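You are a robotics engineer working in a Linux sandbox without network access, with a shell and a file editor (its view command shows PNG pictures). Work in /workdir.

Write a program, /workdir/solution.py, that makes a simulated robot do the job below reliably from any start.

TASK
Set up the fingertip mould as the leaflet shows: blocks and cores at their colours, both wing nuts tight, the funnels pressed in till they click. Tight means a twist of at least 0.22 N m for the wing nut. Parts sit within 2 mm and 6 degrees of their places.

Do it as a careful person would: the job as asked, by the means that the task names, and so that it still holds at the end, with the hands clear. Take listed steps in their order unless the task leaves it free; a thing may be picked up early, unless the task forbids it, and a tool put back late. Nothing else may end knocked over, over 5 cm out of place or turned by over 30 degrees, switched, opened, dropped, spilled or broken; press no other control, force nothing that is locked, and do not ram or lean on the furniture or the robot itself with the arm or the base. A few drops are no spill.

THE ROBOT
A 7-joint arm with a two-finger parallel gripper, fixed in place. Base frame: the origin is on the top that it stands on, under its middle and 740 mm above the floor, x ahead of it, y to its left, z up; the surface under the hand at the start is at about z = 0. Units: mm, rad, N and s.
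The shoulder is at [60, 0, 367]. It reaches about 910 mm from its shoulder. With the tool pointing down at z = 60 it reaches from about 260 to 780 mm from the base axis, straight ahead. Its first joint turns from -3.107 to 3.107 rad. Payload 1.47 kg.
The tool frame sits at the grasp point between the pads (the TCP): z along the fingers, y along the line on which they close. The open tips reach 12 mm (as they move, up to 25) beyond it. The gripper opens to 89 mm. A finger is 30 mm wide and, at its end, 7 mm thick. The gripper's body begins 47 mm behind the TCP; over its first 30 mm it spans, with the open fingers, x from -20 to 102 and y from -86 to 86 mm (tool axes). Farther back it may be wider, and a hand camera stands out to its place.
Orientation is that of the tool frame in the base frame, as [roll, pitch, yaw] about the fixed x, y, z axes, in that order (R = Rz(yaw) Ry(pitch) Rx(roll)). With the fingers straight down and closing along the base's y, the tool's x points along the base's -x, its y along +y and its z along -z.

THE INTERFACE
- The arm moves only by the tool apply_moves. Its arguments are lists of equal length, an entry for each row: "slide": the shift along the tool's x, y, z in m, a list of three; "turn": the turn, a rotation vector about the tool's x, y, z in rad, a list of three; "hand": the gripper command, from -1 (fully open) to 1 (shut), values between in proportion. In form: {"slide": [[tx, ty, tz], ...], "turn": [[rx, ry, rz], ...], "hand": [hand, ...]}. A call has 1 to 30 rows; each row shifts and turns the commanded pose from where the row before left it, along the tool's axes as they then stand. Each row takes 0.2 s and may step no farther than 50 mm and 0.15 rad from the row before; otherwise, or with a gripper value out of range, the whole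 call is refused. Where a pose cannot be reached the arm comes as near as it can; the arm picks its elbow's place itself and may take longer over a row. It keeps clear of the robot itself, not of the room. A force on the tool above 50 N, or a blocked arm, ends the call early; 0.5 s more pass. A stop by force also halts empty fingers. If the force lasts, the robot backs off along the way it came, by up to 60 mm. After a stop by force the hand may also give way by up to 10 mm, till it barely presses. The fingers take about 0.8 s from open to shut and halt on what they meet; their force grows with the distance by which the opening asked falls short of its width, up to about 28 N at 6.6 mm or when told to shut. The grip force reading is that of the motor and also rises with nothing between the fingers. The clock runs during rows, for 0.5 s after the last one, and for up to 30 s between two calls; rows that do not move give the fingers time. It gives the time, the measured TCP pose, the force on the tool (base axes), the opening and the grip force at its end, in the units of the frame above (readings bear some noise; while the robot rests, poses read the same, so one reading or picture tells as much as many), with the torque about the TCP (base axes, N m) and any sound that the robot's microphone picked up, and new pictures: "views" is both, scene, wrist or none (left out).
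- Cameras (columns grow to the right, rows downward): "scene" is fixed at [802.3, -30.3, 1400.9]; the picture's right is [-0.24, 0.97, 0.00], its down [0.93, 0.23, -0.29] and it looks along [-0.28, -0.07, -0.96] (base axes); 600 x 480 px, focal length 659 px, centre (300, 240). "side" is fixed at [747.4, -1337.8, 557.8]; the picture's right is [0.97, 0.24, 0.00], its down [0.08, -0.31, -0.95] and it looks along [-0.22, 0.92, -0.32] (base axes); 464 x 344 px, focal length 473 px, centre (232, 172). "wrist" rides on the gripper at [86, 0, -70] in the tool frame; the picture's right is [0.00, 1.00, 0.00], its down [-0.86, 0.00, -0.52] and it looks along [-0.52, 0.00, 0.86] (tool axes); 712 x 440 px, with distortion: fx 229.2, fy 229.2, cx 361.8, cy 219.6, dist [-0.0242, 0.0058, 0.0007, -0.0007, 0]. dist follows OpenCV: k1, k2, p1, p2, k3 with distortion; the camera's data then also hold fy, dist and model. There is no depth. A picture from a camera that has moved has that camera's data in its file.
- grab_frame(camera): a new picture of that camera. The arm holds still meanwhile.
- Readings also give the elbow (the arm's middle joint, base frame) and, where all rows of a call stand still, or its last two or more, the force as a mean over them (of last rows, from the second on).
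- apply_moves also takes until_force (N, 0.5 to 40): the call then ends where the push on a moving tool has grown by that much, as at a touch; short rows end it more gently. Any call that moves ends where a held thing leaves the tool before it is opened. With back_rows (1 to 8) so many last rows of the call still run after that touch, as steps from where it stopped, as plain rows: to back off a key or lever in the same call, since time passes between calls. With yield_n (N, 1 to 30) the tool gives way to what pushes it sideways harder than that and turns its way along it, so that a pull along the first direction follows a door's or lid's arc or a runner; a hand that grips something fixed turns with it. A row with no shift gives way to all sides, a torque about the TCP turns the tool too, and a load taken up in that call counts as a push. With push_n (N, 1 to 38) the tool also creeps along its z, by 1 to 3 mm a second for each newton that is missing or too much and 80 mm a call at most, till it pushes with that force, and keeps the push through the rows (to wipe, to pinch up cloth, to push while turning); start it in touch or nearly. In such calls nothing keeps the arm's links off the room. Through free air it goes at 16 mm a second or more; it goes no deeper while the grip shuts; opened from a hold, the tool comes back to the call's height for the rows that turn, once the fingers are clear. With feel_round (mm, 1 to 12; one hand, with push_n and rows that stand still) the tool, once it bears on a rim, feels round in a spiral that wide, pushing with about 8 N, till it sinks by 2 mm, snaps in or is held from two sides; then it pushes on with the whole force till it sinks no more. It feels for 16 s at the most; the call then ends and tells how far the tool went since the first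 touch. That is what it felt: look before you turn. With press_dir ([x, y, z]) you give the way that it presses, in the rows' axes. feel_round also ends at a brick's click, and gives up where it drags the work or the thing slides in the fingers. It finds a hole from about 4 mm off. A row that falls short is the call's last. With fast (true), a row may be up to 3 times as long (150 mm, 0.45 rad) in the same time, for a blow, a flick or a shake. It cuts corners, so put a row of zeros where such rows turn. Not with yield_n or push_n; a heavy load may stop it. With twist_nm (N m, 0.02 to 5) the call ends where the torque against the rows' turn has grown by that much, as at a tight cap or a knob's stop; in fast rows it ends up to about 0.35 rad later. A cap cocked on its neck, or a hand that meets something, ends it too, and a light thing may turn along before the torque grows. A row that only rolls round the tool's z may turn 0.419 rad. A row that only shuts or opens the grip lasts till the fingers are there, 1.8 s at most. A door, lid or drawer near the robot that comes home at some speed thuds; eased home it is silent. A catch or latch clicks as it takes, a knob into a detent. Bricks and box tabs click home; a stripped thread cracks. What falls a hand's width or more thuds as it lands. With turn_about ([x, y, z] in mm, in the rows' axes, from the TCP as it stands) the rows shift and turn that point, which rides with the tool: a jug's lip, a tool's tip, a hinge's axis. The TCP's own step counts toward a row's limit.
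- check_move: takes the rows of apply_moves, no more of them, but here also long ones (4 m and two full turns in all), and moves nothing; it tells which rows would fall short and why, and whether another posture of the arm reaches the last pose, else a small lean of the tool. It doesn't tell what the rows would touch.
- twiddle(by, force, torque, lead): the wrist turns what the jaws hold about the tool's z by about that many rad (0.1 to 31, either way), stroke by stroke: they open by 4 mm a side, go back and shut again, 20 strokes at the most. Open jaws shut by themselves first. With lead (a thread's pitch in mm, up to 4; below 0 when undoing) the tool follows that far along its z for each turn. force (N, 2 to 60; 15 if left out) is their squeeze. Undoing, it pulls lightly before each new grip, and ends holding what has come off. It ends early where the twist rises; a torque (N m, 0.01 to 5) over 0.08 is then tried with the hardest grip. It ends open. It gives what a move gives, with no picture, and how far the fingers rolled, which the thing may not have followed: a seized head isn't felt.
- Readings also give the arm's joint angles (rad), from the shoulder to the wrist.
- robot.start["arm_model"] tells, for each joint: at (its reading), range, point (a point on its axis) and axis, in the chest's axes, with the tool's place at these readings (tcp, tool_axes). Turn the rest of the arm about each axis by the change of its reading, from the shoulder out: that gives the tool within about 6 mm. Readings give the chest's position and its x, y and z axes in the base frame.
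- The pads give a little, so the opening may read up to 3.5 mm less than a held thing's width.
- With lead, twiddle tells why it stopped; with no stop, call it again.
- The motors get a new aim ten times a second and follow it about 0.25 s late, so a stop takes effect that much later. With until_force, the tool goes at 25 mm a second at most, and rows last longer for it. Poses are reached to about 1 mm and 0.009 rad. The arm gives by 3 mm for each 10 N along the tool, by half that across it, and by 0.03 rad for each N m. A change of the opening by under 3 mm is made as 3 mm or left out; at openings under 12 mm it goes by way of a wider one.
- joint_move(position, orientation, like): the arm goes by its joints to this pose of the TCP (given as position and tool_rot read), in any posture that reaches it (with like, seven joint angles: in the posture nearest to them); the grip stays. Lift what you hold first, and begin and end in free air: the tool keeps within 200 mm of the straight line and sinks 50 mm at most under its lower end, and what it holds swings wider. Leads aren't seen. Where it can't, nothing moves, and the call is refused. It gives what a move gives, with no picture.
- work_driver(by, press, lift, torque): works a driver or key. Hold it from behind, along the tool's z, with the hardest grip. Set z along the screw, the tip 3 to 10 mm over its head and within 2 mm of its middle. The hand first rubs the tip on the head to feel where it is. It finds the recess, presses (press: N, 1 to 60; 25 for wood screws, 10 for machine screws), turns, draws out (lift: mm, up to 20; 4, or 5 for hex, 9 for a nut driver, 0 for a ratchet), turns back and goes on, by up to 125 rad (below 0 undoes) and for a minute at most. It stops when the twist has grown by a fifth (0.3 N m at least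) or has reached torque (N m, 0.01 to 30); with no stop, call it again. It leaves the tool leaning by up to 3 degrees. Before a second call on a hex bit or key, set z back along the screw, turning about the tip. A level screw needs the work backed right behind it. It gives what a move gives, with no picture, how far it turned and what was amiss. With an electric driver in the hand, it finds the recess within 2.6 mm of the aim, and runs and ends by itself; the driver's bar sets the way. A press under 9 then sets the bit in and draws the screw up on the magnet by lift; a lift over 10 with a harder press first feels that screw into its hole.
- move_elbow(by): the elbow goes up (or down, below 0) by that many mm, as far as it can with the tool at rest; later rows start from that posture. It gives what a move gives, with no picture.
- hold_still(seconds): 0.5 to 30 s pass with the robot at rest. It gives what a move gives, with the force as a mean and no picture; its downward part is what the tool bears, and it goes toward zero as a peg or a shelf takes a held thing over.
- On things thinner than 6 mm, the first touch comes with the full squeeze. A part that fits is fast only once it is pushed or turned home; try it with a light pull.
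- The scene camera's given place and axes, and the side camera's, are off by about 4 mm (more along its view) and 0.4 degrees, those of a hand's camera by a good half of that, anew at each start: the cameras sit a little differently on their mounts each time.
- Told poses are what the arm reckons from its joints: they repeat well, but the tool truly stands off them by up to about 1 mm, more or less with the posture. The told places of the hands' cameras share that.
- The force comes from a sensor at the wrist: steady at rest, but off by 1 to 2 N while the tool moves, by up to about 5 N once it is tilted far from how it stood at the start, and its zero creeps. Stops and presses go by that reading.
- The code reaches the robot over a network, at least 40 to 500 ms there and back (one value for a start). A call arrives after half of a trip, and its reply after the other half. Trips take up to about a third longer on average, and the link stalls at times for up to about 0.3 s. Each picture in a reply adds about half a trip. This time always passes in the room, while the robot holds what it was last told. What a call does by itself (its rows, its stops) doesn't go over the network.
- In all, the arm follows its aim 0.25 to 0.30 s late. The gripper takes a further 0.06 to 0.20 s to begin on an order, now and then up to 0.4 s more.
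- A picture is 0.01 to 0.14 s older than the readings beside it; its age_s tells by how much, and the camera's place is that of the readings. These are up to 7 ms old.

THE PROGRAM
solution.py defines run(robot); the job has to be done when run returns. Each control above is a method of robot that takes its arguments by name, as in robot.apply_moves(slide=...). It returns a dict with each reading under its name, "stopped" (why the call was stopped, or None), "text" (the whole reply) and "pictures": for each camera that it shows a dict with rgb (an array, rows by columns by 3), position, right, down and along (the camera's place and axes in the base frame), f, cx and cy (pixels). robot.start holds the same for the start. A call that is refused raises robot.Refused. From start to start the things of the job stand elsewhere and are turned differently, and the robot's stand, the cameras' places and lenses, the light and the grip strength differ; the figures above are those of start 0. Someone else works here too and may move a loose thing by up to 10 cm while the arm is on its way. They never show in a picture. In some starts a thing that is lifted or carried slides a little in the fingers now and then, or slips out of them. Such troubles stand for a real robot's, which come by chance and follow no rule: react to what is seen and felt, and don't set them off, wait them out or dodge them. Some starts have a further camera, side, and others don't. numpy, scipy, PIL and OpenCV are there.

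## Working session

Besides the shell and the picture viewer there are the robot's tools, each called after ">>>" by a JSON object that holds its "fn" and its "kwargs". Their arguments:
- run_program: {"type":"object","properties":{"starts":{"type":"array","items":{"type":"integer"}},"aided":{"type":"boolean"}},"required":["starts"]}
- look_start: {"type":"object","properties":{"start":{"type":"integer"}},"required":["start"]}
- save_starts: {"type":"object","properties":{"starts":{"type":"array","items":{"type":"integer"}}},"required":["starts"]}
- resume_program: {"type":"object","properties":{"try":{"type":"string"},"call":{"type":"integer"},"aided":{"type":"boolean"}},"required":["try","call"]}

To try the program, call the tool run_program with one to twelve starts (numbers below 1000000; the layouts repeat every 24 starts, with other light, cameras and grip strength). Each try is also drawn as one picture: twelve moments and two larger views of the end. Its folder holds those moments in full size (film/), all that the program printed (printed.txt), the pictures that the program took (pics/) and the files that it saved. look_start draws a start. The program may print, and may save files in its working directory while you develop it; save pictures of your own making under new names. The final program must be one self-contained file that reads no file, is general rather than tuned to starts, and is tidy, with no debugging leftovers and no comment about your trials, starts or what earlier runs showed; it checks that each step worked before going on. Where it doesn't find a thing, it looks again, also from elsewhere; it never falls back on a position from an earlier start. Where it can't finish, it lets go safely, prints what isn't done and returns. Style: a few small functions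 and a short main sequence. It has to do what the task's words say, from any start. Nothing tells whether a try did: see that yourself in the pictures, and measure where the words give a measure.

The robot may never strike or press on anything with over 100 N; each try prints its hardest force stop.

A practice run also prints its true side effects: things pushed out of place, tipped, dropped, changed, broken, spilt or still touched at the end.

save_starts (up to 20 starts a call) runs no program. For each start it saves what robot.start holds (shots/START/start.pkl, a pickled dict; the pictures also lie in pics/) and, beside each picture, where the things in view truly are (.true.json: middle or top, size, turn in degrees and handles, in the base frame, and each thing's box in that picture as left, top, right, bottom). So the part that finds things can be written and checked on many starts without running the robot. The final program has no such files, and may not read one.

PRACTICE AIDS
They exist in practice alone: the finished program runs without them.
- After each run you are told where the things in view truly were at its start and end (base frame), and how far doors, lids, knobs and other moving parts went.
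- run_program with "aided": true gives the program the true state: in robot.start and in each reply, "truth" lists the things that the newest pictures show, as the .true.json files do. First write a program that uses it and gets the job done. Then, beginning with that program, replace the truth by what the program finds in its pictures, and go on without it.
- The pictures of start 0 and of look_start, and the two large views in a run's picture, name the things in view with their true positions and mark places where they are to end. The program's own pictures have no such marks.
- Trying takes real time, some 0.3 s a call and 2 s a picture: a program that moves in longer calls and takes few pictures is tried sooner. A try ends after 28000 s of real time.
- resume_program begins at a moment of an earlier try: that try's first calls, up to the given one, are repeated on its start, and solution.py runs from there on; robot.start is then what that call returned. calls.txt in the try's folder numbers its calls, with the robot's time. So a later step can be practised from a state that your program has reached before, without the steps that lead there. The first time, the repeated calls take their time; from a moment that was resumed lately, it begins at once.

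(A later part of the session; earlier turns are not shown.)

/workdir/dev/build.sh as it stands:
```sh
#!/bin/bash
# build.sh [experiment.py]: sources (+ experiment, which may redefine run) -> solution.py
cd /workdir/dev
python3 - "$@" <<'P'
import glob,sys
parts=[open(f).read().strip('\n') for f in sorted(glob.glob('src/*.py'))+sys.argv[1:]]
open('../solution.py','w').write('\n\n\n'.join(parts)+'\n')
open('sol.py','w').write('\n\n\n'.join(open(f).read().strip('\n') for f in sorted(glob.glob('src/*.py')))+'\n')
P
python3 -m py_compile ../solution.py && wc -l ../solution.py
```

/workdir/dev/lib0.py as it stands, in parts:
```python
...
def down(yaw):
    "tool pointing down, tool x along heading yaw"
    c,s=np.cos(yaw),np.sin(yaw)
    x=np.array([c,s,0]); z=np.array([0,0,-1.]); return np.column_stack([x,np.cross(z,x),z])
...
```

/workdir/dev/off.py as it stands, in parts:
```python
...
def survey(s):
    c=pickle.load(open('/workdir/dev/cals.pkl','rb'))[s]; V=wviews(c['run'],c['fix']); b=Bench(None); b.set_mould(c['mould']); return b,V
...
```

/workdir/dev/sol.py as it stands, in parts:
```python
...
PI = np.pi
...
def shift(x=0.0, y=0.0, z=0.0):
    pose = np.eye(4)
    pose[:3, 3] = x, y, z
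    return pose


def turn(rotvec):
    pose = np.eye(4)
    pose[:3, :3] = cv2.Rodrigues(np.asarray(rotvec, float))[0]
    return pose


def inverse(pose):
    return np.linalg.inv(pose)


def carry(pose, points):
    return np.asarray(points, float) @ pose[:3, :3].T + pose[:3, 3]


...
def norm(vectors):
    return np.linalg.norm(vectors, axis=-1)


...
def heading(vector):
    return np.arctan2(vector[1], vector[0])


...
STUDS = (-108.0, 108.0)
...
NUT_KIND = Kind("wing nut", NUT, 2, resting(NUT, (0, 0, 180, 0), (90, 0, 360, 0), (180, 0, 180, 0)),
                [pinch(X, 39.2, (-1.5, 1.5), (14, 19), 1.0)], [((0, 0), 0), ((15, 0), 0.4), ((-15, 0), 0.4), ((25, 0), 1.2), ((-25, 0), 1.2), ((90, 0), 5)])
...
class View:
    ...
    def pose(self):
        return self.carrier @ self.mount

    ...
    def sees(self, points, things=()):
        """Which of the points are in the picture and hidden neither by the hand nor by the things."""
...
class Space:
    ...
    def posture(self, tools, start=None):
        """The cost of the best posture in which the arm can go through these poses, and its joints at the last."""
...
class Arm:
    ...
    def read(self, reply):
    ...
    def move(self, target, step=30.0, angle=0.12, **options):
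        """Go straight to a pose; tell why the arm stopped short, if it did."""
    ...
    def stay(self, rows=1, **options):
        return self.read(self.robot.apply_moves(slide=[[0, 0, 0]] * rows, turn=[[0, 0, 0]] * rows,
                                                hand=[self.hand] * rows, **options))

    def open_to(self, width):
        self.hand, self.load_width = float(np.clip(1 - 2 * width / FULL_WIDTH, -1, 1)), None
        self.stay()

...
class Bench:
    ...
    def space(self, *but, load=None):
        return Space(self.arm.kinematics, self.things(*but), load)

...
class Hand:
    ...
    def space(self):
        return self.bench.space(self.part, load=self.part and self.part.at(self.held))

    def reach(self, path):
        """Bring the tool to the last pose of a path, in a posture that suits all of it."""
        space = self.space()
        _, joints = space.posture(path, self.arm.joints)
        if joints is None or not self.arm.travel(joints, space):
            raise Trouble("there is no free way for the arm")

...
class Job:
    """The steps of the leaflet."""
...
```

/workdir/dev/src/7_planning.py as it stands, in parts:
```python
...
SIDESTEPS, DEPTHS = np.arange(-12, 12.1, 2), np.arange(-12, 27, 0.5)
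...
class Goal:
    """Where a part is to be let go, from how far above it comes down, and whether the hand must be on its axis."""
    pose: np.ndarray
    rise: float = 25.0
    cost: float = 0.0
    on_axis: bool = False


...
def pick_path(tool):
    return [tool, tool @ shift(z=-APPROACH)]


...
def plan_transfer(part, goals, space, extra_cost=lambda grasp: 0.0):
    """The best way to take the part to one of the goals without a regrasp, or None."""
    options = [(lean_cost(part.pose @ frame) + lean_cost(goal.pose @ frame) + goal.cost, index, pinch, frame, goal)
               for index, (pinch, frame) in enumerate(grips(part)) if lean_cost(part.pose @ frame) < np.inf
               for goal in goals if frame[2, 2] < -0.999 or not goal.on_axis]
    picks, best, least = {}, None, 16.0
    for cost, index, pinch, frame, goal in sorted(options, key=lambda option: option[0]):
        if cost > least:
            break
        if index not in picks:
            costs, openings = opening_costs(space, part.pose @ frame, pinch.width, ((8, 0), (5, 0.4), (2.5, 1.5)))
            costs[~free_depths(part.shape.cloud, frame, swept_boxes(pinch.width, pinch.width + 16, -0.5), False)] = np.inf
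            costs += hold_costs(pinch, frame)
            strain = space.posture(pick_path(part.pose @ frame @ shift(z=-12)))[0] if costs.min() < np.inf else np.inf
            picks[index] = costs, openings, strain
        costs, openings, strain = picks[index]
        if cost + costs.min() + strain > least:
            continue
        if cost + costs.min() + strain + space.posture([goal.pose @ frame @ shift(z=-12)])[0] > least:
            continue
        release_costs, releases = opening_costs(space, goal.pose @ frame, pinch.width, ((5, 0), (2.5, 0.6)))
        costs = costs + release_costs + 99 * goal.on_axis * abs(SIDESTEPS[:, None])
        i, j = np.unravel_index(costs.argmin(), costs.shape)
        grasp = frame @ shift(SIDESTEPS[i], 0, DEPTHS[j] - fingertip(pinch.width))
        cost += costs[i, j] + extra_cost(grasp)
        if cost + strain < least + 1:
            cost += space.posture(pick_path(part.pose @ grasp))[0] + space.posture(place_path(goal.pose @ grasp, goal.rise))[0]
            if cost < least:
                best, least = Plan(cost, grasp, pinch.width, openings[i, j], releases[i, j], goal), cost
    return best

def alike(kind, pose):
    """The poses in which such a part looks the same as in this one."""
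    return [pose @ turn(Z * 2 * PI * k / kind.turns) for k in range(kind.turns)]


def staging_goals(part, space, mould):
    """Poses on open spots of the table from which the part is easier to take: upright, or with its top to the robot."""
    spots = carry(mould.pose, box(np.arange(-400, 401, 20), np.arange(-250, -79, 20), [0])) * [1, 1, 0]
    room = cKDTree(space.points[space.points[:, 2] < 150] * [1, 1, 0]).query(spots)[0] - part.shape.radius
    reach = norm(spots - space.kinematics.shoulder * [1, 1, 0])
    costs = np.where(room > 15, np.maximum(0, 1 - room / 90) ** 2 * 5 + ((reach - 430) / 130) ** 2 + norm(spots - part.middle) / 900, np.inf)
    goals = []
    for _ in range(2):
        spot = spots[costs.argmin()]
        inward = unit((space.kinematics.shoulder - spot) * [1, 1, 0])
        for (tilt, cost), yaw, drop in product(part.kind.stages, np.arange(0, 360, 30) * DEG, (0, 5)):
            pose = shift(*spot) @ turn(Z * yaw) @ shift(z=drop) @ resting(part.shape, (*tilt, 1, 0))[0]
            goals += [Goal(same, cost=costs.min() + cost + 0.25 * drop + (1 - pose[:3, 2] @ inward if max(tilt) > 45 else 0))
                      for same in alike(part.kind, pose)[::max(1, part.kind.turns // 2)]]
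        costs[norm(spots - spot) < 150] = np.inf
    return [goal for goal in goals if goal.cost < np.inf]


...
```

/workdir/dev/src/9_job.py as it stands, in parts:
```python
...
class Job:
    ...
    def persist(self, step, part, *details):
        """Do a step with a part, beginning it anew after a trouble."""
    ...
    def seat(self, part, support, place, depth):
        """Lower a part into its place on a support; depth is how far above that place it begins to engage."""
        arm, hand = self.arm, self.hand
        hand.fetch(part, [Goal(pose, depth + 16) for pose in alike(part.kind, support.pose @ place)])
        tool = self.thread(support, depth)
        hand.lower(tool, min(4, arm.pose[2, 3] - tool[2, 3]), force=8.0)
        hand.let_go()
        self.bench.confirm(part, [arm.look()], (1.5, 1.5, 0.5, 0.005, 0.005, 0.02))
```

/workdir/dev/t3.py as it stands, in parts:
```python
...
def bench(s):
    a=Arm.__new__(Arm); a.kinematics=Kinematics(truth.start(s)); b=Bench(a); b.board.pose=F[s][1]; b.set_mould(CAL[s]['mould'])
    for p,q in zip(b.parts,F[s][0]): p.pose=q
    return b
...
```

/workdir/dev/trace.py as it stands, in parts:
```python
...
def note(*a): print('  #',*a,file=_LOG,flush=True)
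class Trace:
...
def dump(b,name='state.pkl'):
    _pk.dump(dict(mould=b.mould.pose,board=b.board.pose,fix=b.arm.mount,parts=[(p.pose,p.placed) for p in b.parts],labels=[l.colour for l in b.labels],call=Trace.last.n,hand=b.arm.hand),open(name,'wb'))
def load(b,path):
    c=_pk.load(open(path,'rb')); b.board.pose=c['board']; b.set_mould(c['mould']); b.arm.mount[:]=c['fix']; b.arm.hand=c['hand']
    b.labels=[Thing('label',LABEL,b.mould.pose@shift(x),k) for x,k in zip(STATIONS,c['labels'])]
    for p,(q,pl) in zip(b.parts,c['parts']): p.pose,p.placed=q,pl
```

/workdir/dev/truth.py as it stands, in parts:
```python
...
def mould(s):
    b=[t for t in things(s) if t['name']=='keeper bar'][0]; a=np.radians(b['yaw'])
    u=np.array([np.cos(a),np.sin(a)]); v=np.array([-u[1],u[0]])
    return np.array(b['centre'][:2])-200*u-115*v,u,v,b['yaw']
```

```bash
cd /workdir/runs; cut -c1-260 023_start8/calls.log; cat 023_start8/printed.txt
```

```text
1 apply n=1 d=[0,0,0] h=-0.12 -> [302.8,-28.0,107.9] [0.8,0.0,0.1] [-0.01,0.12,0.01] 49.9 ['mean force: [0.87, 0.02, 0.15]']
2 apply n=1 d=[0,0,0] h=-0.12 -> [302.8,-28.0,107.9] [0.8,-0.1,0.1] [0.0,0.13,0.01] 49.9 ['mean force: [0.83, 0.02, 0.08]']
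  # [303.0, -28.0, 92.0] 120.0 0 [81.0, 103.0] -2.122
  # [166.0, -159.0, 9.0] 56.0 90 [0.0, 17.0] -2.122
3 apply n=1 d=[0,0,0] h=1.0 -> [302.8,-28.0,108.0] [0.8,0.0,0.3] [-0.01,0.12,0.01] 39.2 ['mean force: [0.81, 0.0, 0.31]']
4 apply n=1 d=[0,0,0] h=1.0 -> [302.8,-28.0,108.0] [0.8,0.0,0.3] [-0.01,0.11,0.01] 39.2 ['mean force: [0.81, 0.03, 0.33]']
  # [303.0, -28.0, 92.0] 120.0 0 [81.0, 103.0] -2.122
  # [166.0, -159.0, 9.0] 56.0 90 [0.0, 17.0] -2.122
5 apply twist_nm=0.3 n=11 d=[0.0,0.0,0.0] h=1.0 t=[0.0,-0.0,3.14] -> [303.1,-27.8,107.4] [1.3,-0.5,0.1] [0.01,0.12,0.05] 39.2 
6 apply n=1 d=[0,0,0] h=1.0 -> [303.1,-27.8,107.4] [1.6,-0.3,-0.3] [0.03,0.11,-0.01] 39.2 ['mean force: [1.17, -0.32, 0.04]']
  # [303.0, -28.0, 91.0] -60.0 0 [81.0, 102.0] 1.014
  # [166.0, -159.0, 9.0] 56.0 90 [0.0, 17.0] 1.014
7 apply n=1 d=[0,0,0] h=-0.12 -> [303.1,-27.8,108.2] [0.7,-0.1,0.0] [0.0,0.1,0.0] 49.9 ['mean force: [0.93, -0.01, -1.05]']
8 apply n=1 d=[0,0,0] h=-0.12 -> [303.1,-27.8,108.3] [0.8,-0.1,0.0] [0.0,0.11,0.0] 49.9 ['mean force: [0.77, -0.04, -0.02]']
  # [303.0, -28.0, 91.0] -60.0 0 [81.0, 102.0] 1.016
  # [166.0, -159.0, 9.0] 56.0 90 [0.0, 17.0] 1.016
9 apply n=8 d=[0.0,0.0,0.0] h=-0.12 t=[0.0,-0.0,-3.14] -> [302.8,-27.7,107.9] [0.5,0.0,0.2] [-0.01,0.07,0.0] 49.9 
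10 apply n=1 d=[0,0,0] h=1.0 -> [303.0,-27.8,108.0] [0.6,-0.2,0.2] [0.01,0.1,0.0] 39.2 ['mean force: [0.62, -0.2, 0.25]']
11 apply n=1 d=[0,0,0] h=1.0 -> [303.0,-27.8,108.0] [0.6,0.0,0.4] [0.0,0.09,0.0] 39.2 ['mean force: [0.65, -0.13, 0.26]']
  # [303.0, -28.0, 91.0] -60.0 0 [81.0, 102.0] -2.119
  # [166.0, -159.0, 9.0] 56.0 90 [0.0, 17.0] -2.119
12 apply twist_nm=0.3 n=11 d=[0.0,0.0,0.0] h=1.0 t=[0.0,-0.0,3.14] -> [302.9,-27.9,107.4] [0.9,-0.4,-0.1] [0.03,0.11,-0.04] 39.2 
13 apply n=1 d=[0,0,0] h=1.0 -> [302.9,-27.9,107.4] [0.9,-0.3,-0.2] [0.02,0.11,-0.03] 39.2 ['mean force: [0.93, -0.28, -0.09]']
  # [303.0, -28.0, 91.0] 120.0 0 [80.0, 102.0] 1.018
  # [166.0, -159.0, 9.0] 56.0 90 [0.0, 17.0] 1.018
14 apply n=1 d=[0,0,0] h=-0.12 -> [302.9,-27.9,108.3] [0.6,-0.3,0.1] [0.04,0.09,0.01] 49.9 ['mean force: [0.74, -0.3, -0.91]']
15 apply n=1 d=[0,0,0] h=-0.12 -> [302.8,-27.9,108.3] [0.6,-0.3,0.1] [0.04,0.1,0.01] 49.9 ['mean force: [0.64, -0.3, 0.05]']
  # [303.0, -28.0, 91.0] 120.0 0 [80.0, 102.0] 1.018
  # [166.0, -159.0, 9.0] 56.0 90 [0.0, 17.0] 1.018
16 apply n=8 d=[0.0,0.0,0.0] h=-0.12 t=[0.0,-0.0,-3.14] -> [302.8,-27.4,108.2] [0.7,0.0,0.1] [0.01,0.1,0.0] 49.9 
17 apply n=1 d=[0,0,0] h=1.0 -> [303.0,-27.9,108.3] [0.9,-0.3,0.2] [0.0,0.12,0.01] 39.2 ['mean force: [0.96, -0.55, 0.2]']
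18 apply n=1 d=[0,0,0] h=1.0 -> [303.0,-27.9,108.3] [0.8,-0.3,0.3] [0.02,0.12,-0.01] 39.2 ['mean force: [0.77, -0.27, 0.17]']
  # [303.0, -28.0, 91.0] 120.0 0 [80.0, 102.0] -2.119
  # [166.0, -159.0, 9.0] 56.0 90 [0.0, 17.0] -2.119
19 apply twist_nm=0.3 n=11 d=[0.0,0.0,0.0] h=1.0 t=[0.0,-0.0,3.14] -> [303.3,-27.8,107.7] [0.6,-0.3,-0.1] [0.02,0.11,0.03] 39.2 
20 apply n=1 d=[0,0,0] h=1.0 -> [303.2,-27.8,107.7] [0.8,0.0,-0.1] [0.0,0.11,-0.02] 39.2 ['mean force: [0.7, -0.11, -0.07]']
  # [303.0, -28.0, 90.0] -60.0 0 [79.0, 101.0] 1.016
  # [166.0, -159.0, 9.0] 56.0 90 [0.0, 17.0] 1.016
21 apply n=1 d=[0,0,0] h=-0.12 -> [303.2,-27.8,108.7] [0.7,-0.1,0.1] [0.02,0.1,0.01] 49.9 ['mean force: [0.77, -0.11, -0.32]']
22 apply n=1 d=[0,0,0] h=-0.12 -> [303.2,-27.8,108.7] [0.7,-0.1,0.0] [0.02,0.11,0.01] 49.9 ['mean force: [0.71, -0.09, 0.01]']
  # [303.0, -28.0, 90.0] -60.0 0 [79.0, 101.0] 1.018
  # [166.0, -159.0, 9.0] 56.0 90 [0.0, 17.0] 1.018
23 apply n=8 d=[0.0,0.0,0.0] h=-0.12 t=[0.0,-0.0,-3.14] -> [302.7,-27.8,108.2] [0.9,0.0,0.0] [0.01,0.14,0.0] 49.9 
24 apply n=1 d=[0,0,0] h=1.0 -> [302.9,-28.1,108.2] [1.0,-0.1,0.1] [0.0,0.14,0.0] 39.2 ['mean force: [1.08, -0.26, 0.18]']
25 apply n=1 d=[0,0,0] h=1.0 -> [302.9,-28.1,108.2] [1.0,-0.1,0.0] [0.0,0.14,0.0] 39.2 ['mean force: [1.0, -0.07, 0.16]']
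  # [303.0, -28.0, 90.0] -60.0 0 [79.0, 101.0] -2.124
  # [166.0, -159.0, 9.0] 56.0 90 [0.0, 17.0] -2.124
26 apply twist_nm=0.3 n=11 d=[0.0,0.0,0.0] h=1.0 t=[0.0,-0.0,3.14] -> [303.2,-27.7,107.7] [0.8,-0.1,-0.1] [0.01,0.09,0.0] 39.2 
27 apply n=1 d=[0,0,0] h=1.0 -> [303.2,-27.7,107.7] [0.8,-0.3,-0.1] [0.01,0.09,-0.04] 39.2 ['mean force: [0.92, -0.3, -0.1]']
  # [303.0, -28.0, 89.0] 119.0 0 [79.0, 100.0] 1.016
  # [166.0, -159.0, 9.0] 56.0 90 [0.0, 17.0] 1.016
28 apply n=1 d=[0,0,0] h=-0.12 -> [302.6,-27.3,107.7] [0.7,-0.1,-0.2] [0.02,0.09,0.0] 49.9 ['mean force: [1.05, -0.32, -0.19]']
29 apply n=1 d=[0,0,0] h=-0.12 -> [302.7,-27.3,107.6] [0.6,0.0,-0.1] [0.0,0.08,0.01] 49.9 ['mean force: [0.68, -0.11, -0.15]']
  # [303.0, -28.0, 89.0] 119.0 0 [79.0, 100.0] 1.014
  # [166.0, -159.0, 9.0] 56.0 90 [0.0, 17.0] 1.014
30 apply n=8 d=[0.0,0.0,0.0] h=-0.12 t=[0.0,-0.0,-3.14] -> [302.9,-27.1,108.5] [0.9,-0.2,-0.2] [0.03,0.14,0.01] 49.9 
31 apply n=1 d=[0,0,0] h=1.0 -> [303.0,-27.8,108.6] [2.7,-1.7,2.4] [0.0,0.17,0.0] 39.2 ['mean force: [2.13, -1.27, 1.54]']
32 apply n=1 d=[0,0,0] h=1.0 -> [303.0,-27.8,108.6] [2.7,-1.7,2.5] [0.03,0.16,0.01] 39.2 ['mean force: [2.73, -1.65, 2.42]']
  # [303.0, -28.0, 89.0] 119.0 0 [79.0, 100.0] -2.121
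  # [166.0, -159.0, 9.0] 56.0 90 [0.0, 17.0] -2.121
33 apply twist_nm=0.3 n=11 d=[0.0,0.0,0.0] h=1.0 t=[0.0,-0.0,3.14] -> [302.9,-28.0,108.0] [0.5,-3.3,0.1] [-0.02,0.06,0.05] 39.2 
34 apply n=1 d=[0,0,0] h=1.0 -> [302.9,-28.0,108.0] [0.3,-3.2,0.1] [-0.04,0.05,0.03] 39.2 ['mean force: [0.46, -3.22, 0.1]']
  # [303.0, -28.0, 89.0] -61.0 0 [78.0, 100.0] 1.016
  # [166.0, -159.0, 9.0] 56.0 90 [0.0, 17.0] 1.016
35 apply n=1 d=[0,0,0] h=-0.12 -> [302.9,-27.5,107.9] [0.8,-0.2,0.2] [0.04,0.11,0.02] 49.9 ['mean force: [0.7, -0.86, 0.06]']
36 apply n=1 d=[0,0,0] h=-0.12 -> [302.9,-27.6,107.9] [0.8,-0.2,0.1] [0.03,0.12,0.01] 49.9 ['mean force: [0.86, -0.15, 0.06]']
  # [303.0, -28.0, 89.0] -61.0 0 [78.0, 100.0] 1.005
  # [166.0, -159.0, 9.0] 56.0 90 [0.0, 17.0] 1.005
37 apply n=8 d=[0.0,0.0,0.0] h=-0.12 t=[0.0,-0.0,-3.14] -> [302.9,-27.5,107.6] [0.8,0.1,-0.1] [-0.02,0.11,0.0] 49.9 
38 apply n=1 d=[0,0,0] h=1.0 -> [303.2,-27.9,107.7] [0.7,0.0,0.0] [-0.01,0.11,0.0] 39.2 ['mean force: [0.82, -0.2, 0.0]']
39 apply n=1 d=[0,0,0] h=1.0 -> [303.2,-27.9,107.7] [0.8,0.2,0.0] [-0.04,0.11,0.01] 39.2 ['mean force: [0.72, 0.05, -0.02]']
  # [303.0, -28.0, 89.0] -61.0 0 [78.0, 100.0] -2.122
  # [166.0, -159.0, 9.0] 56.0 90 [0.0, 17.0] -2.122
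40 apply twist_nm=0.3 n=11 d=[0.0,0.0,0.0] h=1.0 t=[0.0,-0.0,3.14] -> [303.1,-27.8,107.4] [1.3,0.0,-0.6] [-0.03,0.1,-0.03] 39.2 
41 apply n=1 d=[0,0,0] h=1.0 -> [303.1,-27.8,107.4] [1.5,0.0,-4.1] [-0.04,0.09,-0.03] 39.2 ['mean force: [1.23, -0.02, -1.44]']
  # [303.0, -28.0, 88.0] 119.0 0 [77.0, 99.0] 1.007
  # [166.0, -159.0, 9.0] 56.0 90 [0.0, 17.0] 1.007
```

```bash
cd /workdir/dev; tail -1 ../runs/023_start8/calls.txt; cat > e5.py <<'P'
def tr(arm,name):
    arm.stay(views='wrist')
    for t in arm.reply['truth']:
        if name in t['name'] and t['centre'][2]>50: note(t['centre'],t['yaw'],t['tilt'],t['foot_top_z'],arm.joints[6])
def run(robot):
    robot=Trace(robot); j=Job(robot); b=j.bench; arm,hand=j.arm,j.hand
    load(b,'/workdir/runs/022_start8/n0.pkl')
    for k in range(10):
        arm.open_to(50)
        arm.move(arm.aim@turn(-Z*PI),angle=0.4)
        arm.open_to(0)
        st=arm.move(arm.aim@shift(z=0.625)@turn(Z*PI),angle=0.14,twist_nm=0.12)
        tr(arm,'nut')
        if st: break
    for k in range(24):
        arm.move(arm.aim@turn(Z*0.05))
        if k%4==3: tr(arm,'nut')
P
./build.sh trace.py e5.py
```

```text
316 566.1 s apply_moves
1432 ../solution.py
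```

>>> {"fn": "resume_program", "kwargs": {"try": "023_start8", "call": 316, "aided": true}}

```text
start 8: the program ran to its end; ended at 719 s after 80 calls; force stops 0; side effects: ft nut1 is still touched; picture: runs/024_start8/film.png
truly, at the start (base frame, mm): cavity block middle [235.0, 360.0, 18.0], turned -86.0 degrees; finger core middle [206.0, 143.0, 21.0], turned 106.0 degrees; cavity block middle [179.0, 443.0, 18.0], turned -60.0 degrees; finger core middle [369.0, 462.0, 21.0], turned 20.0 degrees; cavity block middle [52.0, 251.0, 18.0], turned 20.0 degrees; finger core middle [217.0, 260.0, 21.0], turned 71.0 degrees; core plate middle [425.0, 280.0, 16.0], turned -90.0 degrees; keeper bar middle [425.0, -120.0, 17.0], turned -90.0 degrees; wing nut middle [181.0, -40.0, 9.0], turned 114.0 degrees; wing nut middle [166.0, -159.0, 9.0], turned 56.0 degrees; pouring funnel middle [290.0, -159.0, 11.0], turned 178.0 degrees; pouring funnel middle [387.0, -217.0, 11.0], turned -21.0 degrees; pouring funnel middle [436.0, -329.0, 11.0], turned -150.0 degrees
truly, at the end (base frame, mm): cavity block middle [310.0, 140.0, 26.0], turned -90.0 degrees; finger core middle [304.0, 141.0, 43.0], turned 90.0 degrees; cavity block middle [310.0, 80.0, 26.0], turned 90.0 degrees; finger core middle [304.0, 81.0, 43.0], turned -90.0 degrees; cavity block middle [309.0, 20.0, 26.0], turned -90.0 degrees; finger core middle [304.0, 21.0, 43.0], turned 90.0 degrees; core plate middle [310.0, 81.0, 48.0], turned -90.0 degrees; keeper bar middle [303.0, 80.0, 76.0], turned 90.0 degrees; wing nut middle [303.0, -28.0, 82.0], turned -151.0 degrees; wing nut middle [166.0, -159.0, 9.0], turned 56.0 degrees; pouring funnel middle [290.0,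 -159.0, 11.0], turned 178.0 degrees; pouring funnel middle [387.0, -217.0, 11.0], turned -21.0 degrees; pouring funnel middle [436.0, -329.0, 11.0], turned -150.0 degrees; leaflet middle [581.0, 70.0, 133.0], turned -91.0 degrees
```

```bash
cd /workdir/runs; cut -c1-330 024_start8/calls.log | tail -n +14; cat 024_start8/printed.txt
```

```text
12 apply n=8 d=[0.0,0.0,0.0] h=-0.12 t=[0.0,0.0,-3.14] -> [302.8,-27.6,108.0] [0.4,0.3,-0.3] [-0.05,0.07,-0.01] 49.9 
13 apply n=1 d=[0,0,0] h=1.0 -> [303.1,-27.8,108.2] [0.4,0.4,-0.2] [-0.1,0.05,0.0] 39.2 ['mean force: [0.51, 0.18, -0.11]']
14 apply twist_nm=0.12 n=23 d=[0.0,-0.0,0.6] h=1.0 t=[0.0,-0.0,3.14] -> [302.9,-27.7,107.5] [1.0,0.3,-0.4] [-0.04,0.06,-0.04] 39.2 
15 apply n=1 d=[0,0,0] h=1.0 -> [302.9,-27.7,107.5] [1.4,0.1,-4.1] [-0.06,0.06,0.0] 39.2 ['mean force: [1.12, 0.26, -1.48]']
  # [303.0, -28.0, 86.0] -61.0 0 [76.0, 97.0] 1.014
16 apply n=1 d=[0,0,0] h=-0.12 -> [302.5,-27.5,108.0] [0.7,0.3,-0.3] [-0.06,0.1,-0.01] 49.9 ['mean force: [0.73, 0.32, -1.82]']
17 apply n=8 d=[0.0,0.0,0.0] h=-0.12 t=[0.0,0.0,-3.14] -> [302.5,-27.5,107.7] [0.7,0.2,-0.2] [-0.04,0.11,0.0] 49.9 
18 apply n=1 d=[0,0,0] h=1.0 -> [302.8,-27.8,107.9] [0.9,0.6,0.4] [-0.1,0.12,0.03] 39.2 ['mean force: [0.95, -0.04, -0.02]']
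19 apply twist_nm=0.12 n=23 d=[0.0,-0.0,0.6] h=1.0 t=[0.0,-0.0,3.14] -> [302.9,-27.8,107.2] [1.2,0.2,-0.7] [-0.09,0.05,-0.01] 39.2 
20 apply n=1 d=[0,0,0] h=1.0 -> [302.9,-27.8,107.2] [1.3,0.0,-4.1] [-0.08,0.08,-0.02] 39.2 ['mean force: [1.15, 0.07, -1.65]']
  # [303.0, -28.0, 86.0] 119.0 0 [75.0, 97.0] 1.018
21 apply n=1 d=[0,0,0] h=-0.12 -> [303.5,-28.0,104.9] [0.7,0.4,-0.1] [-0.07,0.1,-0.01] 49.9 ['mean force: [0.54, 0.37, -0.26]']
22 apply n=8 d=[0.0,0.0,0.0] h=-0.12 t=[0.0,0.0,-3.14] -> [302.8,-27.8,108.3] [0.5,0.2,-0.4] [-0.03,0.06,0.0] 49.9 
23 apply n=1 d=[0,0,0] h=1.0 -> [303.0,-28.0,108.4] [0.7,0.1,0.8] [-0.21,0.08,0.03] 39.2 ['mean force: [0.89, -0.24, 0.09]']
24 apply twist_nm=0.12 n=23 d=[0.0,-0.0,0.6] h=1.0 t=[0.0,-0.0,3.14] -> [303.1,-28.0,107.5] [0.9,-0.3,-0.3] [0.0,0.09,-0.04] 39.2 
25 apply n=1 d=[0,0,0] h=1.0 -> [303.1,-28.0,107.5] [0.8,-0.3,-0.3] [0.0,0.06,-0.04] 39.2 ['mean force: [0.8, -0.34, -0.26]']
  # [303.0, -28.0, 85.0] -61.0 0 [74.0, 96.0] 1.016
26 apply n=1 d=[0,0,0] h=-0.12 -> [302.9,-28.0,108.6] [0.4,-0.1,-0.4] [0.01,0.05,0.0] 49.9 ['mean force: [0.45, -0.08, -0.97]']
27 apply n=8 d=[0.0,0.0,0.0] h=-0.12 t=[0.0,0.0,-3.14] -> [302.4,-27.8,108.3] [0.9,0.4,-0.3] [-0.08,0.12,0.01] 49.9 
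28 apply n=1 d=[0,0,0] h=1.0 -> [302.8,-28.1,108.4] [0.0,-2.9,-0.1] [-0.04,0.13,0.02] 39.2 ['mean force: [0.4, -1.84, -0.08]']
29 apply twist_nm=0.12 n=23 d=[0.0,-0.0,0.6] h=1.0 t=[0.0,-0.0,3.14] -> [303.3,-27.8,107.5] [2.8,-1.2,-0.3] [0.0,0.11,0.03] 39.2 
30 apply n=1 d=[0,0,0] h=1.0 -> [303.3,-27.8,107.5] [2.8,-1.2,-0.2] [0.01,0.08,0.03] 39.2 ['mean force: [2.81, -1.15, -0.28]']
  # [303.0, -28.0, 84.0] 119.0 0 [74.0, 95.0] 1.025
31 apply n=1 d=[0,0,0] h=-0.12 -> [302.4,-27.0,108.6] [0.6,0.3,-0.3] [-0.04,0.07,0.0] 50.4 ['mean force: [0.97, -0.07, -1.04]']
32 apply n=8 d=[0.0,0.0,0.0] h=-0.12 t=[0.0,0.0,-3.14] -> [302.8,-27.3,108.2] [0.7,0.1,0.0] [-0.03,0.1,0.01] 50.4 
33 apply n=1 d=[0,0,0] h=1.0 -> [303.0,-27.8,108.3] [0.5,-0.1,0.2] [-0.04,0.08,0.0] 39.7 ['mean force: [0.68, -0.27, 0.14]']
34 apply twist_nm=0.12 n=23 d=[0.0,-0.0,0.6] h=1.0 t=[0.0,-0.0,3.14] -> [303.0,-27.8,107.5] [0.5,0.4,-0.3] [-0.03,0.1,0.01] 39.7 
35 apply n=1 d=[0,0,0] h=1.0 -> [303.0,-27.8,107.5] [0.6,0.3,-0.4] [-0.03,0.1,-0.04] 39.7 ['mean force: [0.53, 0.35, -0.27]']
  # [303.0, -28.0, 84.0] -61.0 0 [73.0, 95.0] 1.025
36 apply n=1 d=[0,0,0] h=-0.12 -> [303.0,-28.0,108.6] [0.6,0.1,-0.5] [-0.03,0.08,0.0] 50.4 ['mean force: [0.61, 0.11, -0.74]']
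37 apply n=8 d=[0.0,0.0,0.0] h=-0.12 t=[0.0,0.0,-3.14] -> [302.9,-27.9,108.2] [0.4,0.2,-0.2] [-0.04,0.05,0.02] 50.4 
38 apply n=1 d=[0,0,0] h=1.0 -> [303.0,-28.0,108.3] [0.4,0.2,0.2] [-0.05,0.02,0.03] 39.7 ['mean force: [0.39, -0.01, 0.06]']
39 apply twist_nm=0.12 n=23 d=[0.0,-0.0,0.6] h=1.0 t=[0.0,-0.0,3.14] -> [302.9,-27.8,107.7] [0.4,0.2,-0.3] [-0.02,0.08,-0.01] 39.7 
40 apply n=1 d=[0,0,0] h=1.0 -> [302.9,-27.8,107.7] [0.8,0.2,-0.3] [-0.01,0.11,-0.03] 39.7 ['mean force: [0.64, 0.25, -0.22]']
  # [303.0, -28.0, 83.0] 118.0 0 [72.0, 94.0] 1.019
41 apply n=1 d=[0,0,0] h=-0.12 -> [302.9,-27.8,107.7] [0.8,0.0,-0.4] [-0.01,0.11,-0.01] 50.4 ['mean force: [0.73, 0.1, -0.3]']
42 apply n=8 d=[0.0,0.0,0.0] h=-0.12 t=[0.0,0.0,-3.14] -> [302.7,-27.7,108.1] [0.8,0.0,-0.2] [-0.01,0.09,0.0] 50.4 
43 apply n=1 d=[0,0,0] h=1.0 -> [303.0,-28.0,108.2] [1.4,-1.4,0.4] [-0.06,0.08,0.01] 39.7 ['mean force: [1.11, -0.85, 0.16]']
44 apply twist_nm=0.12 n=23 d=[0.0,-0.0,0.6] h=1.0 t=[0.0,-0.0,3.14] -> [302.9,-28.0,107.6] [0.9,0.2,-0.1] [-0.02,0.09,0.01] 39.7 
45 apply n=1 d=[0,0,0] h=1.0 -> [302.9,-28.0,107.6] [0.7,0.2,-0.1] [-0.01,0.08,0.01] 39.7 ['mean force: [0.76, 0.26, -0.1]']
  # [303.0, -28.0, 83.0] -62.0 0 [72.0, 93.0] 1.023
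46 apply n=1 d=[0,0,0] h=-0.12 -> [302.9,-27.8,108.3] [0.5,-0.1,-0.1] [0.02,0.07,0.0] 50.4 ['mean force: [0.55, 0.07, -1.03]']
47 apply n=8 d=[0.0,0.0,0.0] h=-0.12 t=[0.0,0.0,-3.14] -> [302.7,-27.0,108.2] [0.7,-0.1,-0.2] [-0.02,0.08,0.01] 50.4 
48 apply n=1 d=[0,0,0] h=1.0 -> [302.8,-28.1,108.2] [0.4,1.8,1.1] [-0.21,0.02,0.04] 39.7 ['mean force: [0.82, -0.22, 0.22]']
49 apply twist_nm=0.12 n=23 d=[0.0,-0.0,0.6] h=1.0 t=[0.0,-0.0,3.14] -> [302.8,-28.0,108.0] [0.6,1.1,1.3] [-0.28,0.05,0.06] 39.7 ['stopped in row 4: the torque grew by the amount asked; the commanded pose is now the measured one']
50 apply n=1 d=[0,0,0] h=1.0 -> [302.8,-28.0,107.9] [0.3,1.8,0.4] [-0.21,0.04,0.06] 39.7 ['mean force: [0.52, -0.09, 0.33]']
  # [303.0, -28.0, 83.0] -82.0 0 [72.0, 93.0] -1.745
51 apply n=1 d=[0.0,0.0,0.0] h=1.0 t=[-0.0,0.0,0.05] -> [302.7,-28.0,107.7] [0.9,-2.2,-0.2] [0.22,0.12,-0.03] 39.7 
52 apply n=1 d=[0.0,0.0,0.0] h=1.0 t=[-0.0,-0.0,0.05] -> [302.8,-27.8,107.6] [1.0,-1.3,0.0] [0.03,0.13,-0.01] 39.7 
53 apply n=1 d=[0.0,0.0,0.0] h=1.0 t=[-0.0,-0.0,0.05] -> [302.8,-27.7,107.5] [0.6,0.2,0.9] [-0.25,0.07,0.04] 39.7 
54 apply n=1 d=[0.0,0.0,0.0] h=1.0 t=[0.0,0.0,0.05] -> [302.8,-27.8,107.4] [0.7,0.6,-0.1] [-0.28,0.05,0.08] 39.7 
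55 apply n=1 d=[0,0,0] h=1.0 -> [302.8,-27.8,107.4] [0.3,2.3,-0.4] [-0.34,0.06,0.07] 39.7 ['mean force: [0.8, 0.05, -0.1]']
  # [303.0, -28.0, 83.0] -93.0 0 [72.0, 93.0] -1.553
56 apply n=1 d=[0.0,0.0,0.0] h=1.0 t=[0.0,0.0,0.05] -> [302.8,-27.7,107.3] [0.9,-2.1,-0.2] [0.14,0.09,-0.04] 39.7 
57 apply n=1 d=[0.0,0.0,0.0] h=1.0 t=[0.0,-0.0,0.05] -> [302.8,-27.6,107.3] [0.8,-2.6,-0.7] [0.16,0.0,-0.06] 39.7 
58 apply n=1 d=[0.0,0.0,0.0] h=1.0 t=[-0.0,-0.0,0.05] -> [302.8,-27.6,107.4] [1.8,0.3,-1.9] [0.07,0.15,-0.01] 39.7 
59 apply n=1 d=[0.0,0.0,0.0] h=1.0 t=[0.0,0.0,0.05] -> [302.8,-27.7,107.4] [1.2,1.5,-1.0] [-0.21,0.12,0.04] 39.7 
60 apply n=1 d=[0,0,0] h=1.0 -> [302.8,-27.6,107.5] [1.4,1.0,-1.2] [-0.09,0.12,0.02] 39.7 ['mean force: [1.13, -0.36, -0.78]']
  # [303.0, -28.0, 82.0] -105.0 0 [72.0, 93.0] -1.347
61 apply n=1 d=[0.0,0.0,0.0] h=1.0 t=[-0.0,-0.0,0.05] -> [302.8,-27.6,107.5] [0.5,1.6,-0.3] [-0.31,0.17,0.06] 39.7 
62 apply n=1 d=[0.0,0.0,0.0] h=1.0 t=[0.0,-0.0,0.05] -> [302.8,-27.6,107.5] [-0.7,-0.4,0.0] [-0.12,0.05,0.02] 39.7 
63 apply n=1 d=[0.0,0.0,0.0] h=1.0 t=[0.0,0.0,0.05] -> [302.8,-27.6,107.5] [-0.5,-1.6,0.0] [0.23,-0.09,-0.04] 39.7 
64 apply n=1 d=[0.0,0.0,0.0] h=1.0 t=[-0.0,-0.0,0.05] -> [302.8,-27.7,107.5] [2.1,0.5,-1.4] [0.06,0.13,-0.01] 39.7 
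65 apply n=1 d=[0,0,0] h=1.0 -> [302.8,-27.7,107.6] [0.1,1.7,0.1] [-0.35,0.21,0.06] 39.7 ['mean force: [0.75, 0.11, -0.86]']
  # [303.0, -28.0, 82.0] -116.0 0 [72.0, 93.0] -1.15
66 apply n=1 d=[0.0,0.0,0.0] h=1.0 t=[0.0,-0.0,0.05] -> [302.9,-27.6,107.5] [0.9,1.4,-0.1] [-0.3,0.21,0.06] 39.7 
67 apply n=1 d=[0.0,0.0,0.0] h=1.0 t=[-0.0,-0.0,0.05] -> [302.9,-27.6,107.5] [-0.4,-1.9,0.2] [0.21,-0.08,-0.04] 39.7 
68 apply n=1 d=[0.0,0.0,0.0] h=1.0 t=[-0.0,0.0,0.05] -> [302.9,-27.6,107.5] [1.3,0.1,-0.1] [0.08,0.07,-0.03] 39.7 
69 apply n=1 d=[0.0,0.0,0.0] h=1.0 t=[0.0,-0.0,0.05] -> [302.9,-27.6,107.5] [1.4,0.7,-1.7] [-0.27,0.18,0.06] 39.7 
70 apply n=1 d=[0,0,0] h=1.0 -> [302.9,-27.6,107.5] [-0.3,-0.9,-0.1] [0.05,-0.01,-0.03] 39.7 ['mean force: [0.81, -0.11, -1.02]']
  # [303.0, -28.0, 82.0] -128.0 0 [72.0, 93.0] -0.946
71 apply n=1 d=[0.0,0.0,0.0] h=1.0 t=[0.0,0.0,0.05] -> [302.9,-27.6,107.6] [0.6,-0.4,-0.6] [-0.05,0.06,0.01] 39.7 
72 apply n=1 d=[0.0,0.0,0.0] h=1.0 t=[-0.0,0.0,0.05] -> [302.9,-27.6,107.5] [0.6,-0.2,-0.7] [-0.04,0.07,0.06] 39.7 
73 apply n=1 d=[0.0,0.0,0.0] h=1.0 t=[0.0,0.0,0.05] -> [302.9,-27.6,107.5] [0.4,-0.4,-1.1] [-0.01,0.03,0.07] 39.7 
74 apply n=1 d=[0.0,0.0,0.0] h=1.0 t=[-0.0,0.0,0.05] -> [302.9,-27.6,107.5] [0.6,-0.4,-0.8] [-0.02,0.05,0.05] 39.7 
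75 apply n=1 d=[0,0,0] h=1.0 -> [302.9,-27.6,107.5] [0.8,-0.4,-0.9] [0.0,0.05,0.04] 39.7 ['mean force: [0.62, -0.45, -0.79]']
  # [303.0, -28.0, 82.0] -139.0 0 [72.0, 93.0] -0.747
76 apply n=1 d=[0.0,0.0,0.0] h=1.0 t=[-0.0,-0.0,0.05] -> [302.9,-27.6,107.5] [0.5,-0.4,-1.0] [-0.02,0.07,0.06] 39.7 
77 apply n=1 d=[0.0,0.0,0.0] h=1.0 t=[-0.0,-0.0,0.05] -> [302.9,-27.6,107.5] [0.9,0.2,-0.9] [-0.02,0.08,0.04] 39.7 
78 apply n=1 d=[0.0,0.0,0.0] h=1.0 t=[-0.0,0.0,0.05] -> [302.9,-27.6,107.5] [0.4,0.1,-1.0] [-0.03,0.06,0.05] 39.7 
79 apply n=1 d=[0.0,0.0,0.0] h=1.0 t=[-0.0,0.0,0.05] -> [302.9,-27.6,107.5] [0.5,-0.3,-1.1] [-0.02,0.05,0.07] 39.7 
80 apply n=1 d=[0,0,0] h=1.0 -> [302.9,-27.6,107.5] [0.7,-0.2,-1.1] [-0.01,0.05,0.03] 39.7 ['mean force: [0.62, -0.25, -1.05]']
  # [303.0, -28.0, 82.0] -151.0 0 [71.0, 93.0] -0.552
```

```bash
cd /workdir/dev; python3 - <<'P'
import cv2
im=cv2.imread('/workdir/runs/024_start8/film.png'); cv2.imwrite('/workdir/view/a.png',im[600:])
P
```

```text
(no output)
```

View /workdir/view/a.png

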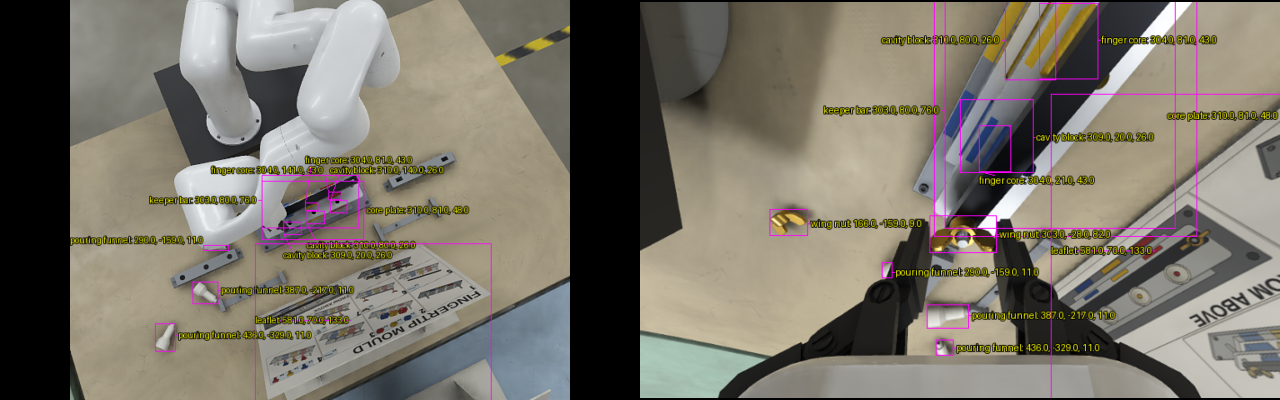

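```bash
ls -t /workdir/view | head -50; cd /workdir/dev; python3 - <<'P'
from off import *
best=[]
for run in ('009_start8','009_start0','009_start5','010_start14','010_start16','010_start18'):
    s=int(run.split('start')[1]); b,V=survey(s)
    F=pickle.load(open('found.pkl','rb'))[s][1]
    if F is None: continue
    for v in V:
        pts=carry(F,np.array([[x,-97+149*t,5+259*t] for x in (-200,0,200) for t in (0.05,.5,.95)]))
        n=v.sees(pts).sum(); best.append((n,-norm(v.eye-pts.mean(0)),run,v.call))
print(sorted(best)[::-1][:5])
P
```

```text
a.png
b.png
m3.png
m2.png
m1.png
m0.png
[(np.int64(6), np.float64(-370.9117912569202), '009_start0', 3), (np.int64(6), np.float64(-377.6193365913538), '009_start8', 3), (np.int64(6), np.float64(-386.807055029926), '010_start16', 3), (np.int64(5), np.float64(-386.55869048301196), '010_start18', 11), (np.int64(5), np.float64(-491.94209235844687), '009_start8', 14)]
```

```bash
cd /workdir/runs; for r in 002_start1 004_start5 005_start5 006_start9; do echo $r; ls $r/pics | grep -c png; done; cd ../dev; python3 - <<'P'
import cv2,glob,numpy as np
fs=sorted(glob.glob('/workdir/runs/00[24]_*/pics/*wrist.png'))
ims=[cv2.putText(cv2.resize(cv2.imread(f),(237,146)),f.split('/')[3][:3]+f.split('/')[-1][:3],(3,15),0,.5,(255,0,255),1) for f in fs][:30]
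while len(ims)%5: ims.append(ims[0]*0)
cv2.imwrite('/workdir/view/a.png',np.vstack([np.hstack(ims[i:i+5]) for i in range(0,len(ims),5)]))
P
```

```text
002_start1
3
004_start5
11
005_start5
35
006_start9
3
```

View /workdir/view/a.png

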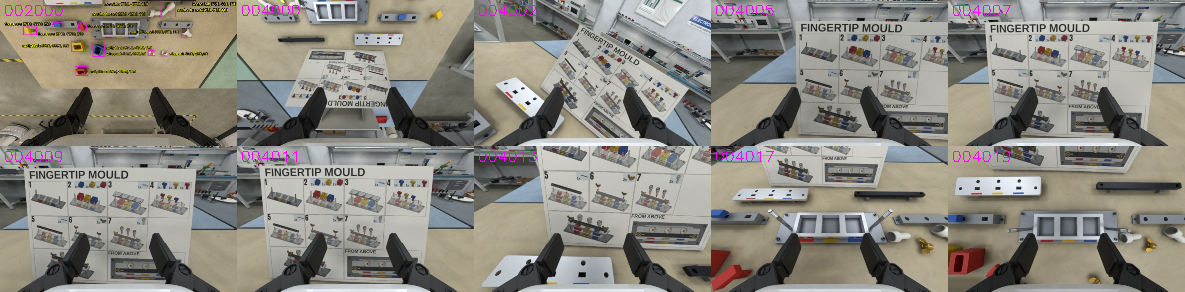

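```bash
cd /workdir/dev; python3 - <<'P'
import cv2,glob,numpy as np
im=cv2.imread('/workdir/runs/004_start5/pics/015_wrist.png')[0:300,180:620]
cv2.imwrite('/workdir/view/a.png',cv2.resize(im,None,fx=2.5,fy=2.5,interpolation=cv2.INTER_CUBIC))
P
```

```text
[ WARN:0@0.006] global loadsave.cpp:275 findDecoder imread_('/workdir/runs/004_start5/pics/015_wrist.png'): can't open/read file: check file path/integrity
Traceback (most recent call last):
  File "<stdin>", line 2, in <module>
TypeError: 'NoneType' object is not subscriptable
```

View /workdir/view/a.png

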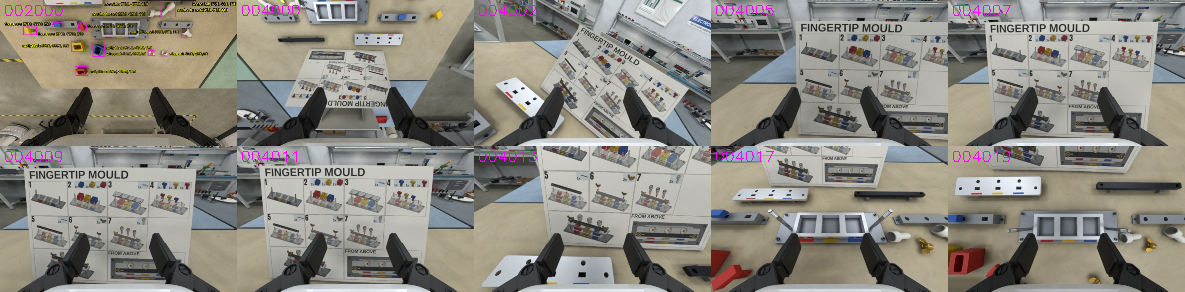

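```bash
cd /workdir/dev; python3 - <<'P'
import cv2,glob,numpy as np
im=cv2.imread('/workdir/runs/004_start5/pics/013_wrist.png')[0:300,180:620]
cv2.imwrite('/workdir/view/a.png',cv2.resize(im,None,fx=2.2,fy=2.2,interpolation=cv2.INTER_CUBIC))
P
```

```text
(no output)
```

View /workdir/view/a.png

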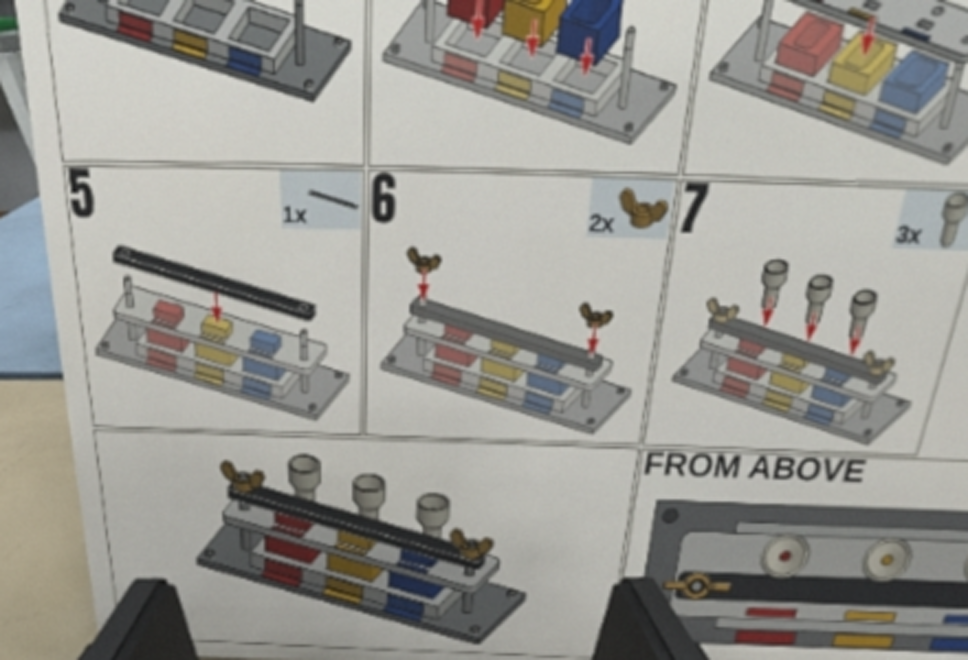

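```bash
cd /workdir/dev; python3 - <<'P'
import re
p='src/7_planning.py'; s=open(p).read()
s=s.replace('''    """Where a part is to be let go, from how far above it comes down, and whether the hand must be on its axis."""
    pose: np.ndarray
    rise: float = 25.0
    cost: float = 0.0
    on_axis: bool = False
''','''    """Where a part is to be let go, and from how far above it comes down."""
    pose: np.ndarray
    rise: float = 25.0
    cost: float = 0.0
''')
s=s.replace('''               for goal in goals if frame[2, 2] < -0.999 or not goal.on_axis]''','''               for goal in goals]''')
s=s.replace('''costs = costs + release_costs + 99 * goal.on_axis * abs(SIDESTEPS[:, None])''','''costs = costs + release_costs''')
s=s.replace('''def alike(kind, pose):
    """The poses in which such a part looks the same as in this one."""
    return [pose @ turn(Z * 2 * PI * k / kind.turns) for k in range(kind.turns)]''','''def around(pose, count):
    """The pose in so many headings about its own z."""
    return [pose @ turn(Z * 2 * PI * k / count) for k in range(count)]''')
s=s.replace("alike(part.kind, pose)[::max(1, part.kind.turns // 2)]","around(pose, min(2, part.kind.turns))")
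open(p,'w').write(s)
p='src/9_job.py'; s=open(p).read()
s=s.replace("alike(part.kind, support.pose @ place)","around(support.pose @ place, 12 if part.kind is NUT_KIND else part.kind.turns)")
s+='''
    def grip_nut(self, nut):
        """Set the open fingers round a nut on its stud, along its axis."""
        arm, hand = self.arm, self.hand
        arm.open_to(52)
        tools = around(shift(*nut.pose[:2, 3], self.bench.mould.pose[2, 3] + 105) @ turn(Z * (heading(nut.pose[:3, 0]) + PI / 2)) @ turn(Y * PI), 2)
        tool = min(tools, key=lambda tool: hand.space().posture(pick_path(tool), arm.joints)[0])
        hand.reach(pick_path(tool))
        arm.move(tool, step=10, until_force=8)

    def stroke(self, angle, torque, speed=0.3):
        """Turn the nut by up to that angle in one stroke of the wrist; tell how far it went."""
        arm = self.arm
        if arm.joints[6] > 1.7:
            arm.open_to(50)
            arm.move(arm.aim @ turn(-Z * PI), angle=0.4)
        arm.open_to(0)
        start, angle = arm.joints[6], min(angle, 2.0 - arm.joints[6], 3.1)
        arm.move(arm.aim @ shift(z=0.2 * angle) @ turn(Z * angle), angle=speed, twist_nm=torque)
        return arm.joints[6] - start
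'''
open(p,'w').write(s)
P
cat > e5.py <<'P'
def tr(arm,name='nut'):
    arm.stay(views='wrist')
    for t in arm.reply['truth']:
        if (name in t['name'] or 'bar' in t['name']) and t['centre'][2]>50: note(t['name'],t['centre'],t['yaw'],t['tilt'],t['foot_top_z'],arm.joints[6])
def run(robot):
    robot=Trace(robot); j=Job(robot); b=j.bench; arm,hand=j.arm,j.hand
    load(b,'/workdir/runs/021_start9/s8.pkl')
    b.bar.pose=b.mould.pose@shift(0,-7,64)
    for nut,x in zip(b.nuts,STUDS):
        note('=====',nut.name); j.persist(j.seat,nut,b.mould,shift(x,-7,81),7); tr(arm)
    dump(b,'n0.pkl')
    for nut,x in zip(b.nuts,STUDS):
        nut.pose=b.mould.pose@shift(x,-7,81.2)@turn(Z*heading((inverse(b.mould.pose)@nut.pose)[:3,0]))
        j.grip_nut(nut); left=11*PI; held=inverse(arm.aim)@nut.pose; top=arm.aim[2,3]
        while left>0.1:
            left-=j.stroke(left,0.3); tr(arm); arm.aim[2,3]=top
        nut.pose=arm.aim@held
        if x<0: arm.open_to(52); arm.move(arm.aim@shift(z=-60))
    dump(b,'n1.pkl')
P
./build.sh trace.py e5.py; tail -1 ../runs/021_start9/calls.txt
```

```text
1453 ../solution.py
243 514.7 s apply_moves
```

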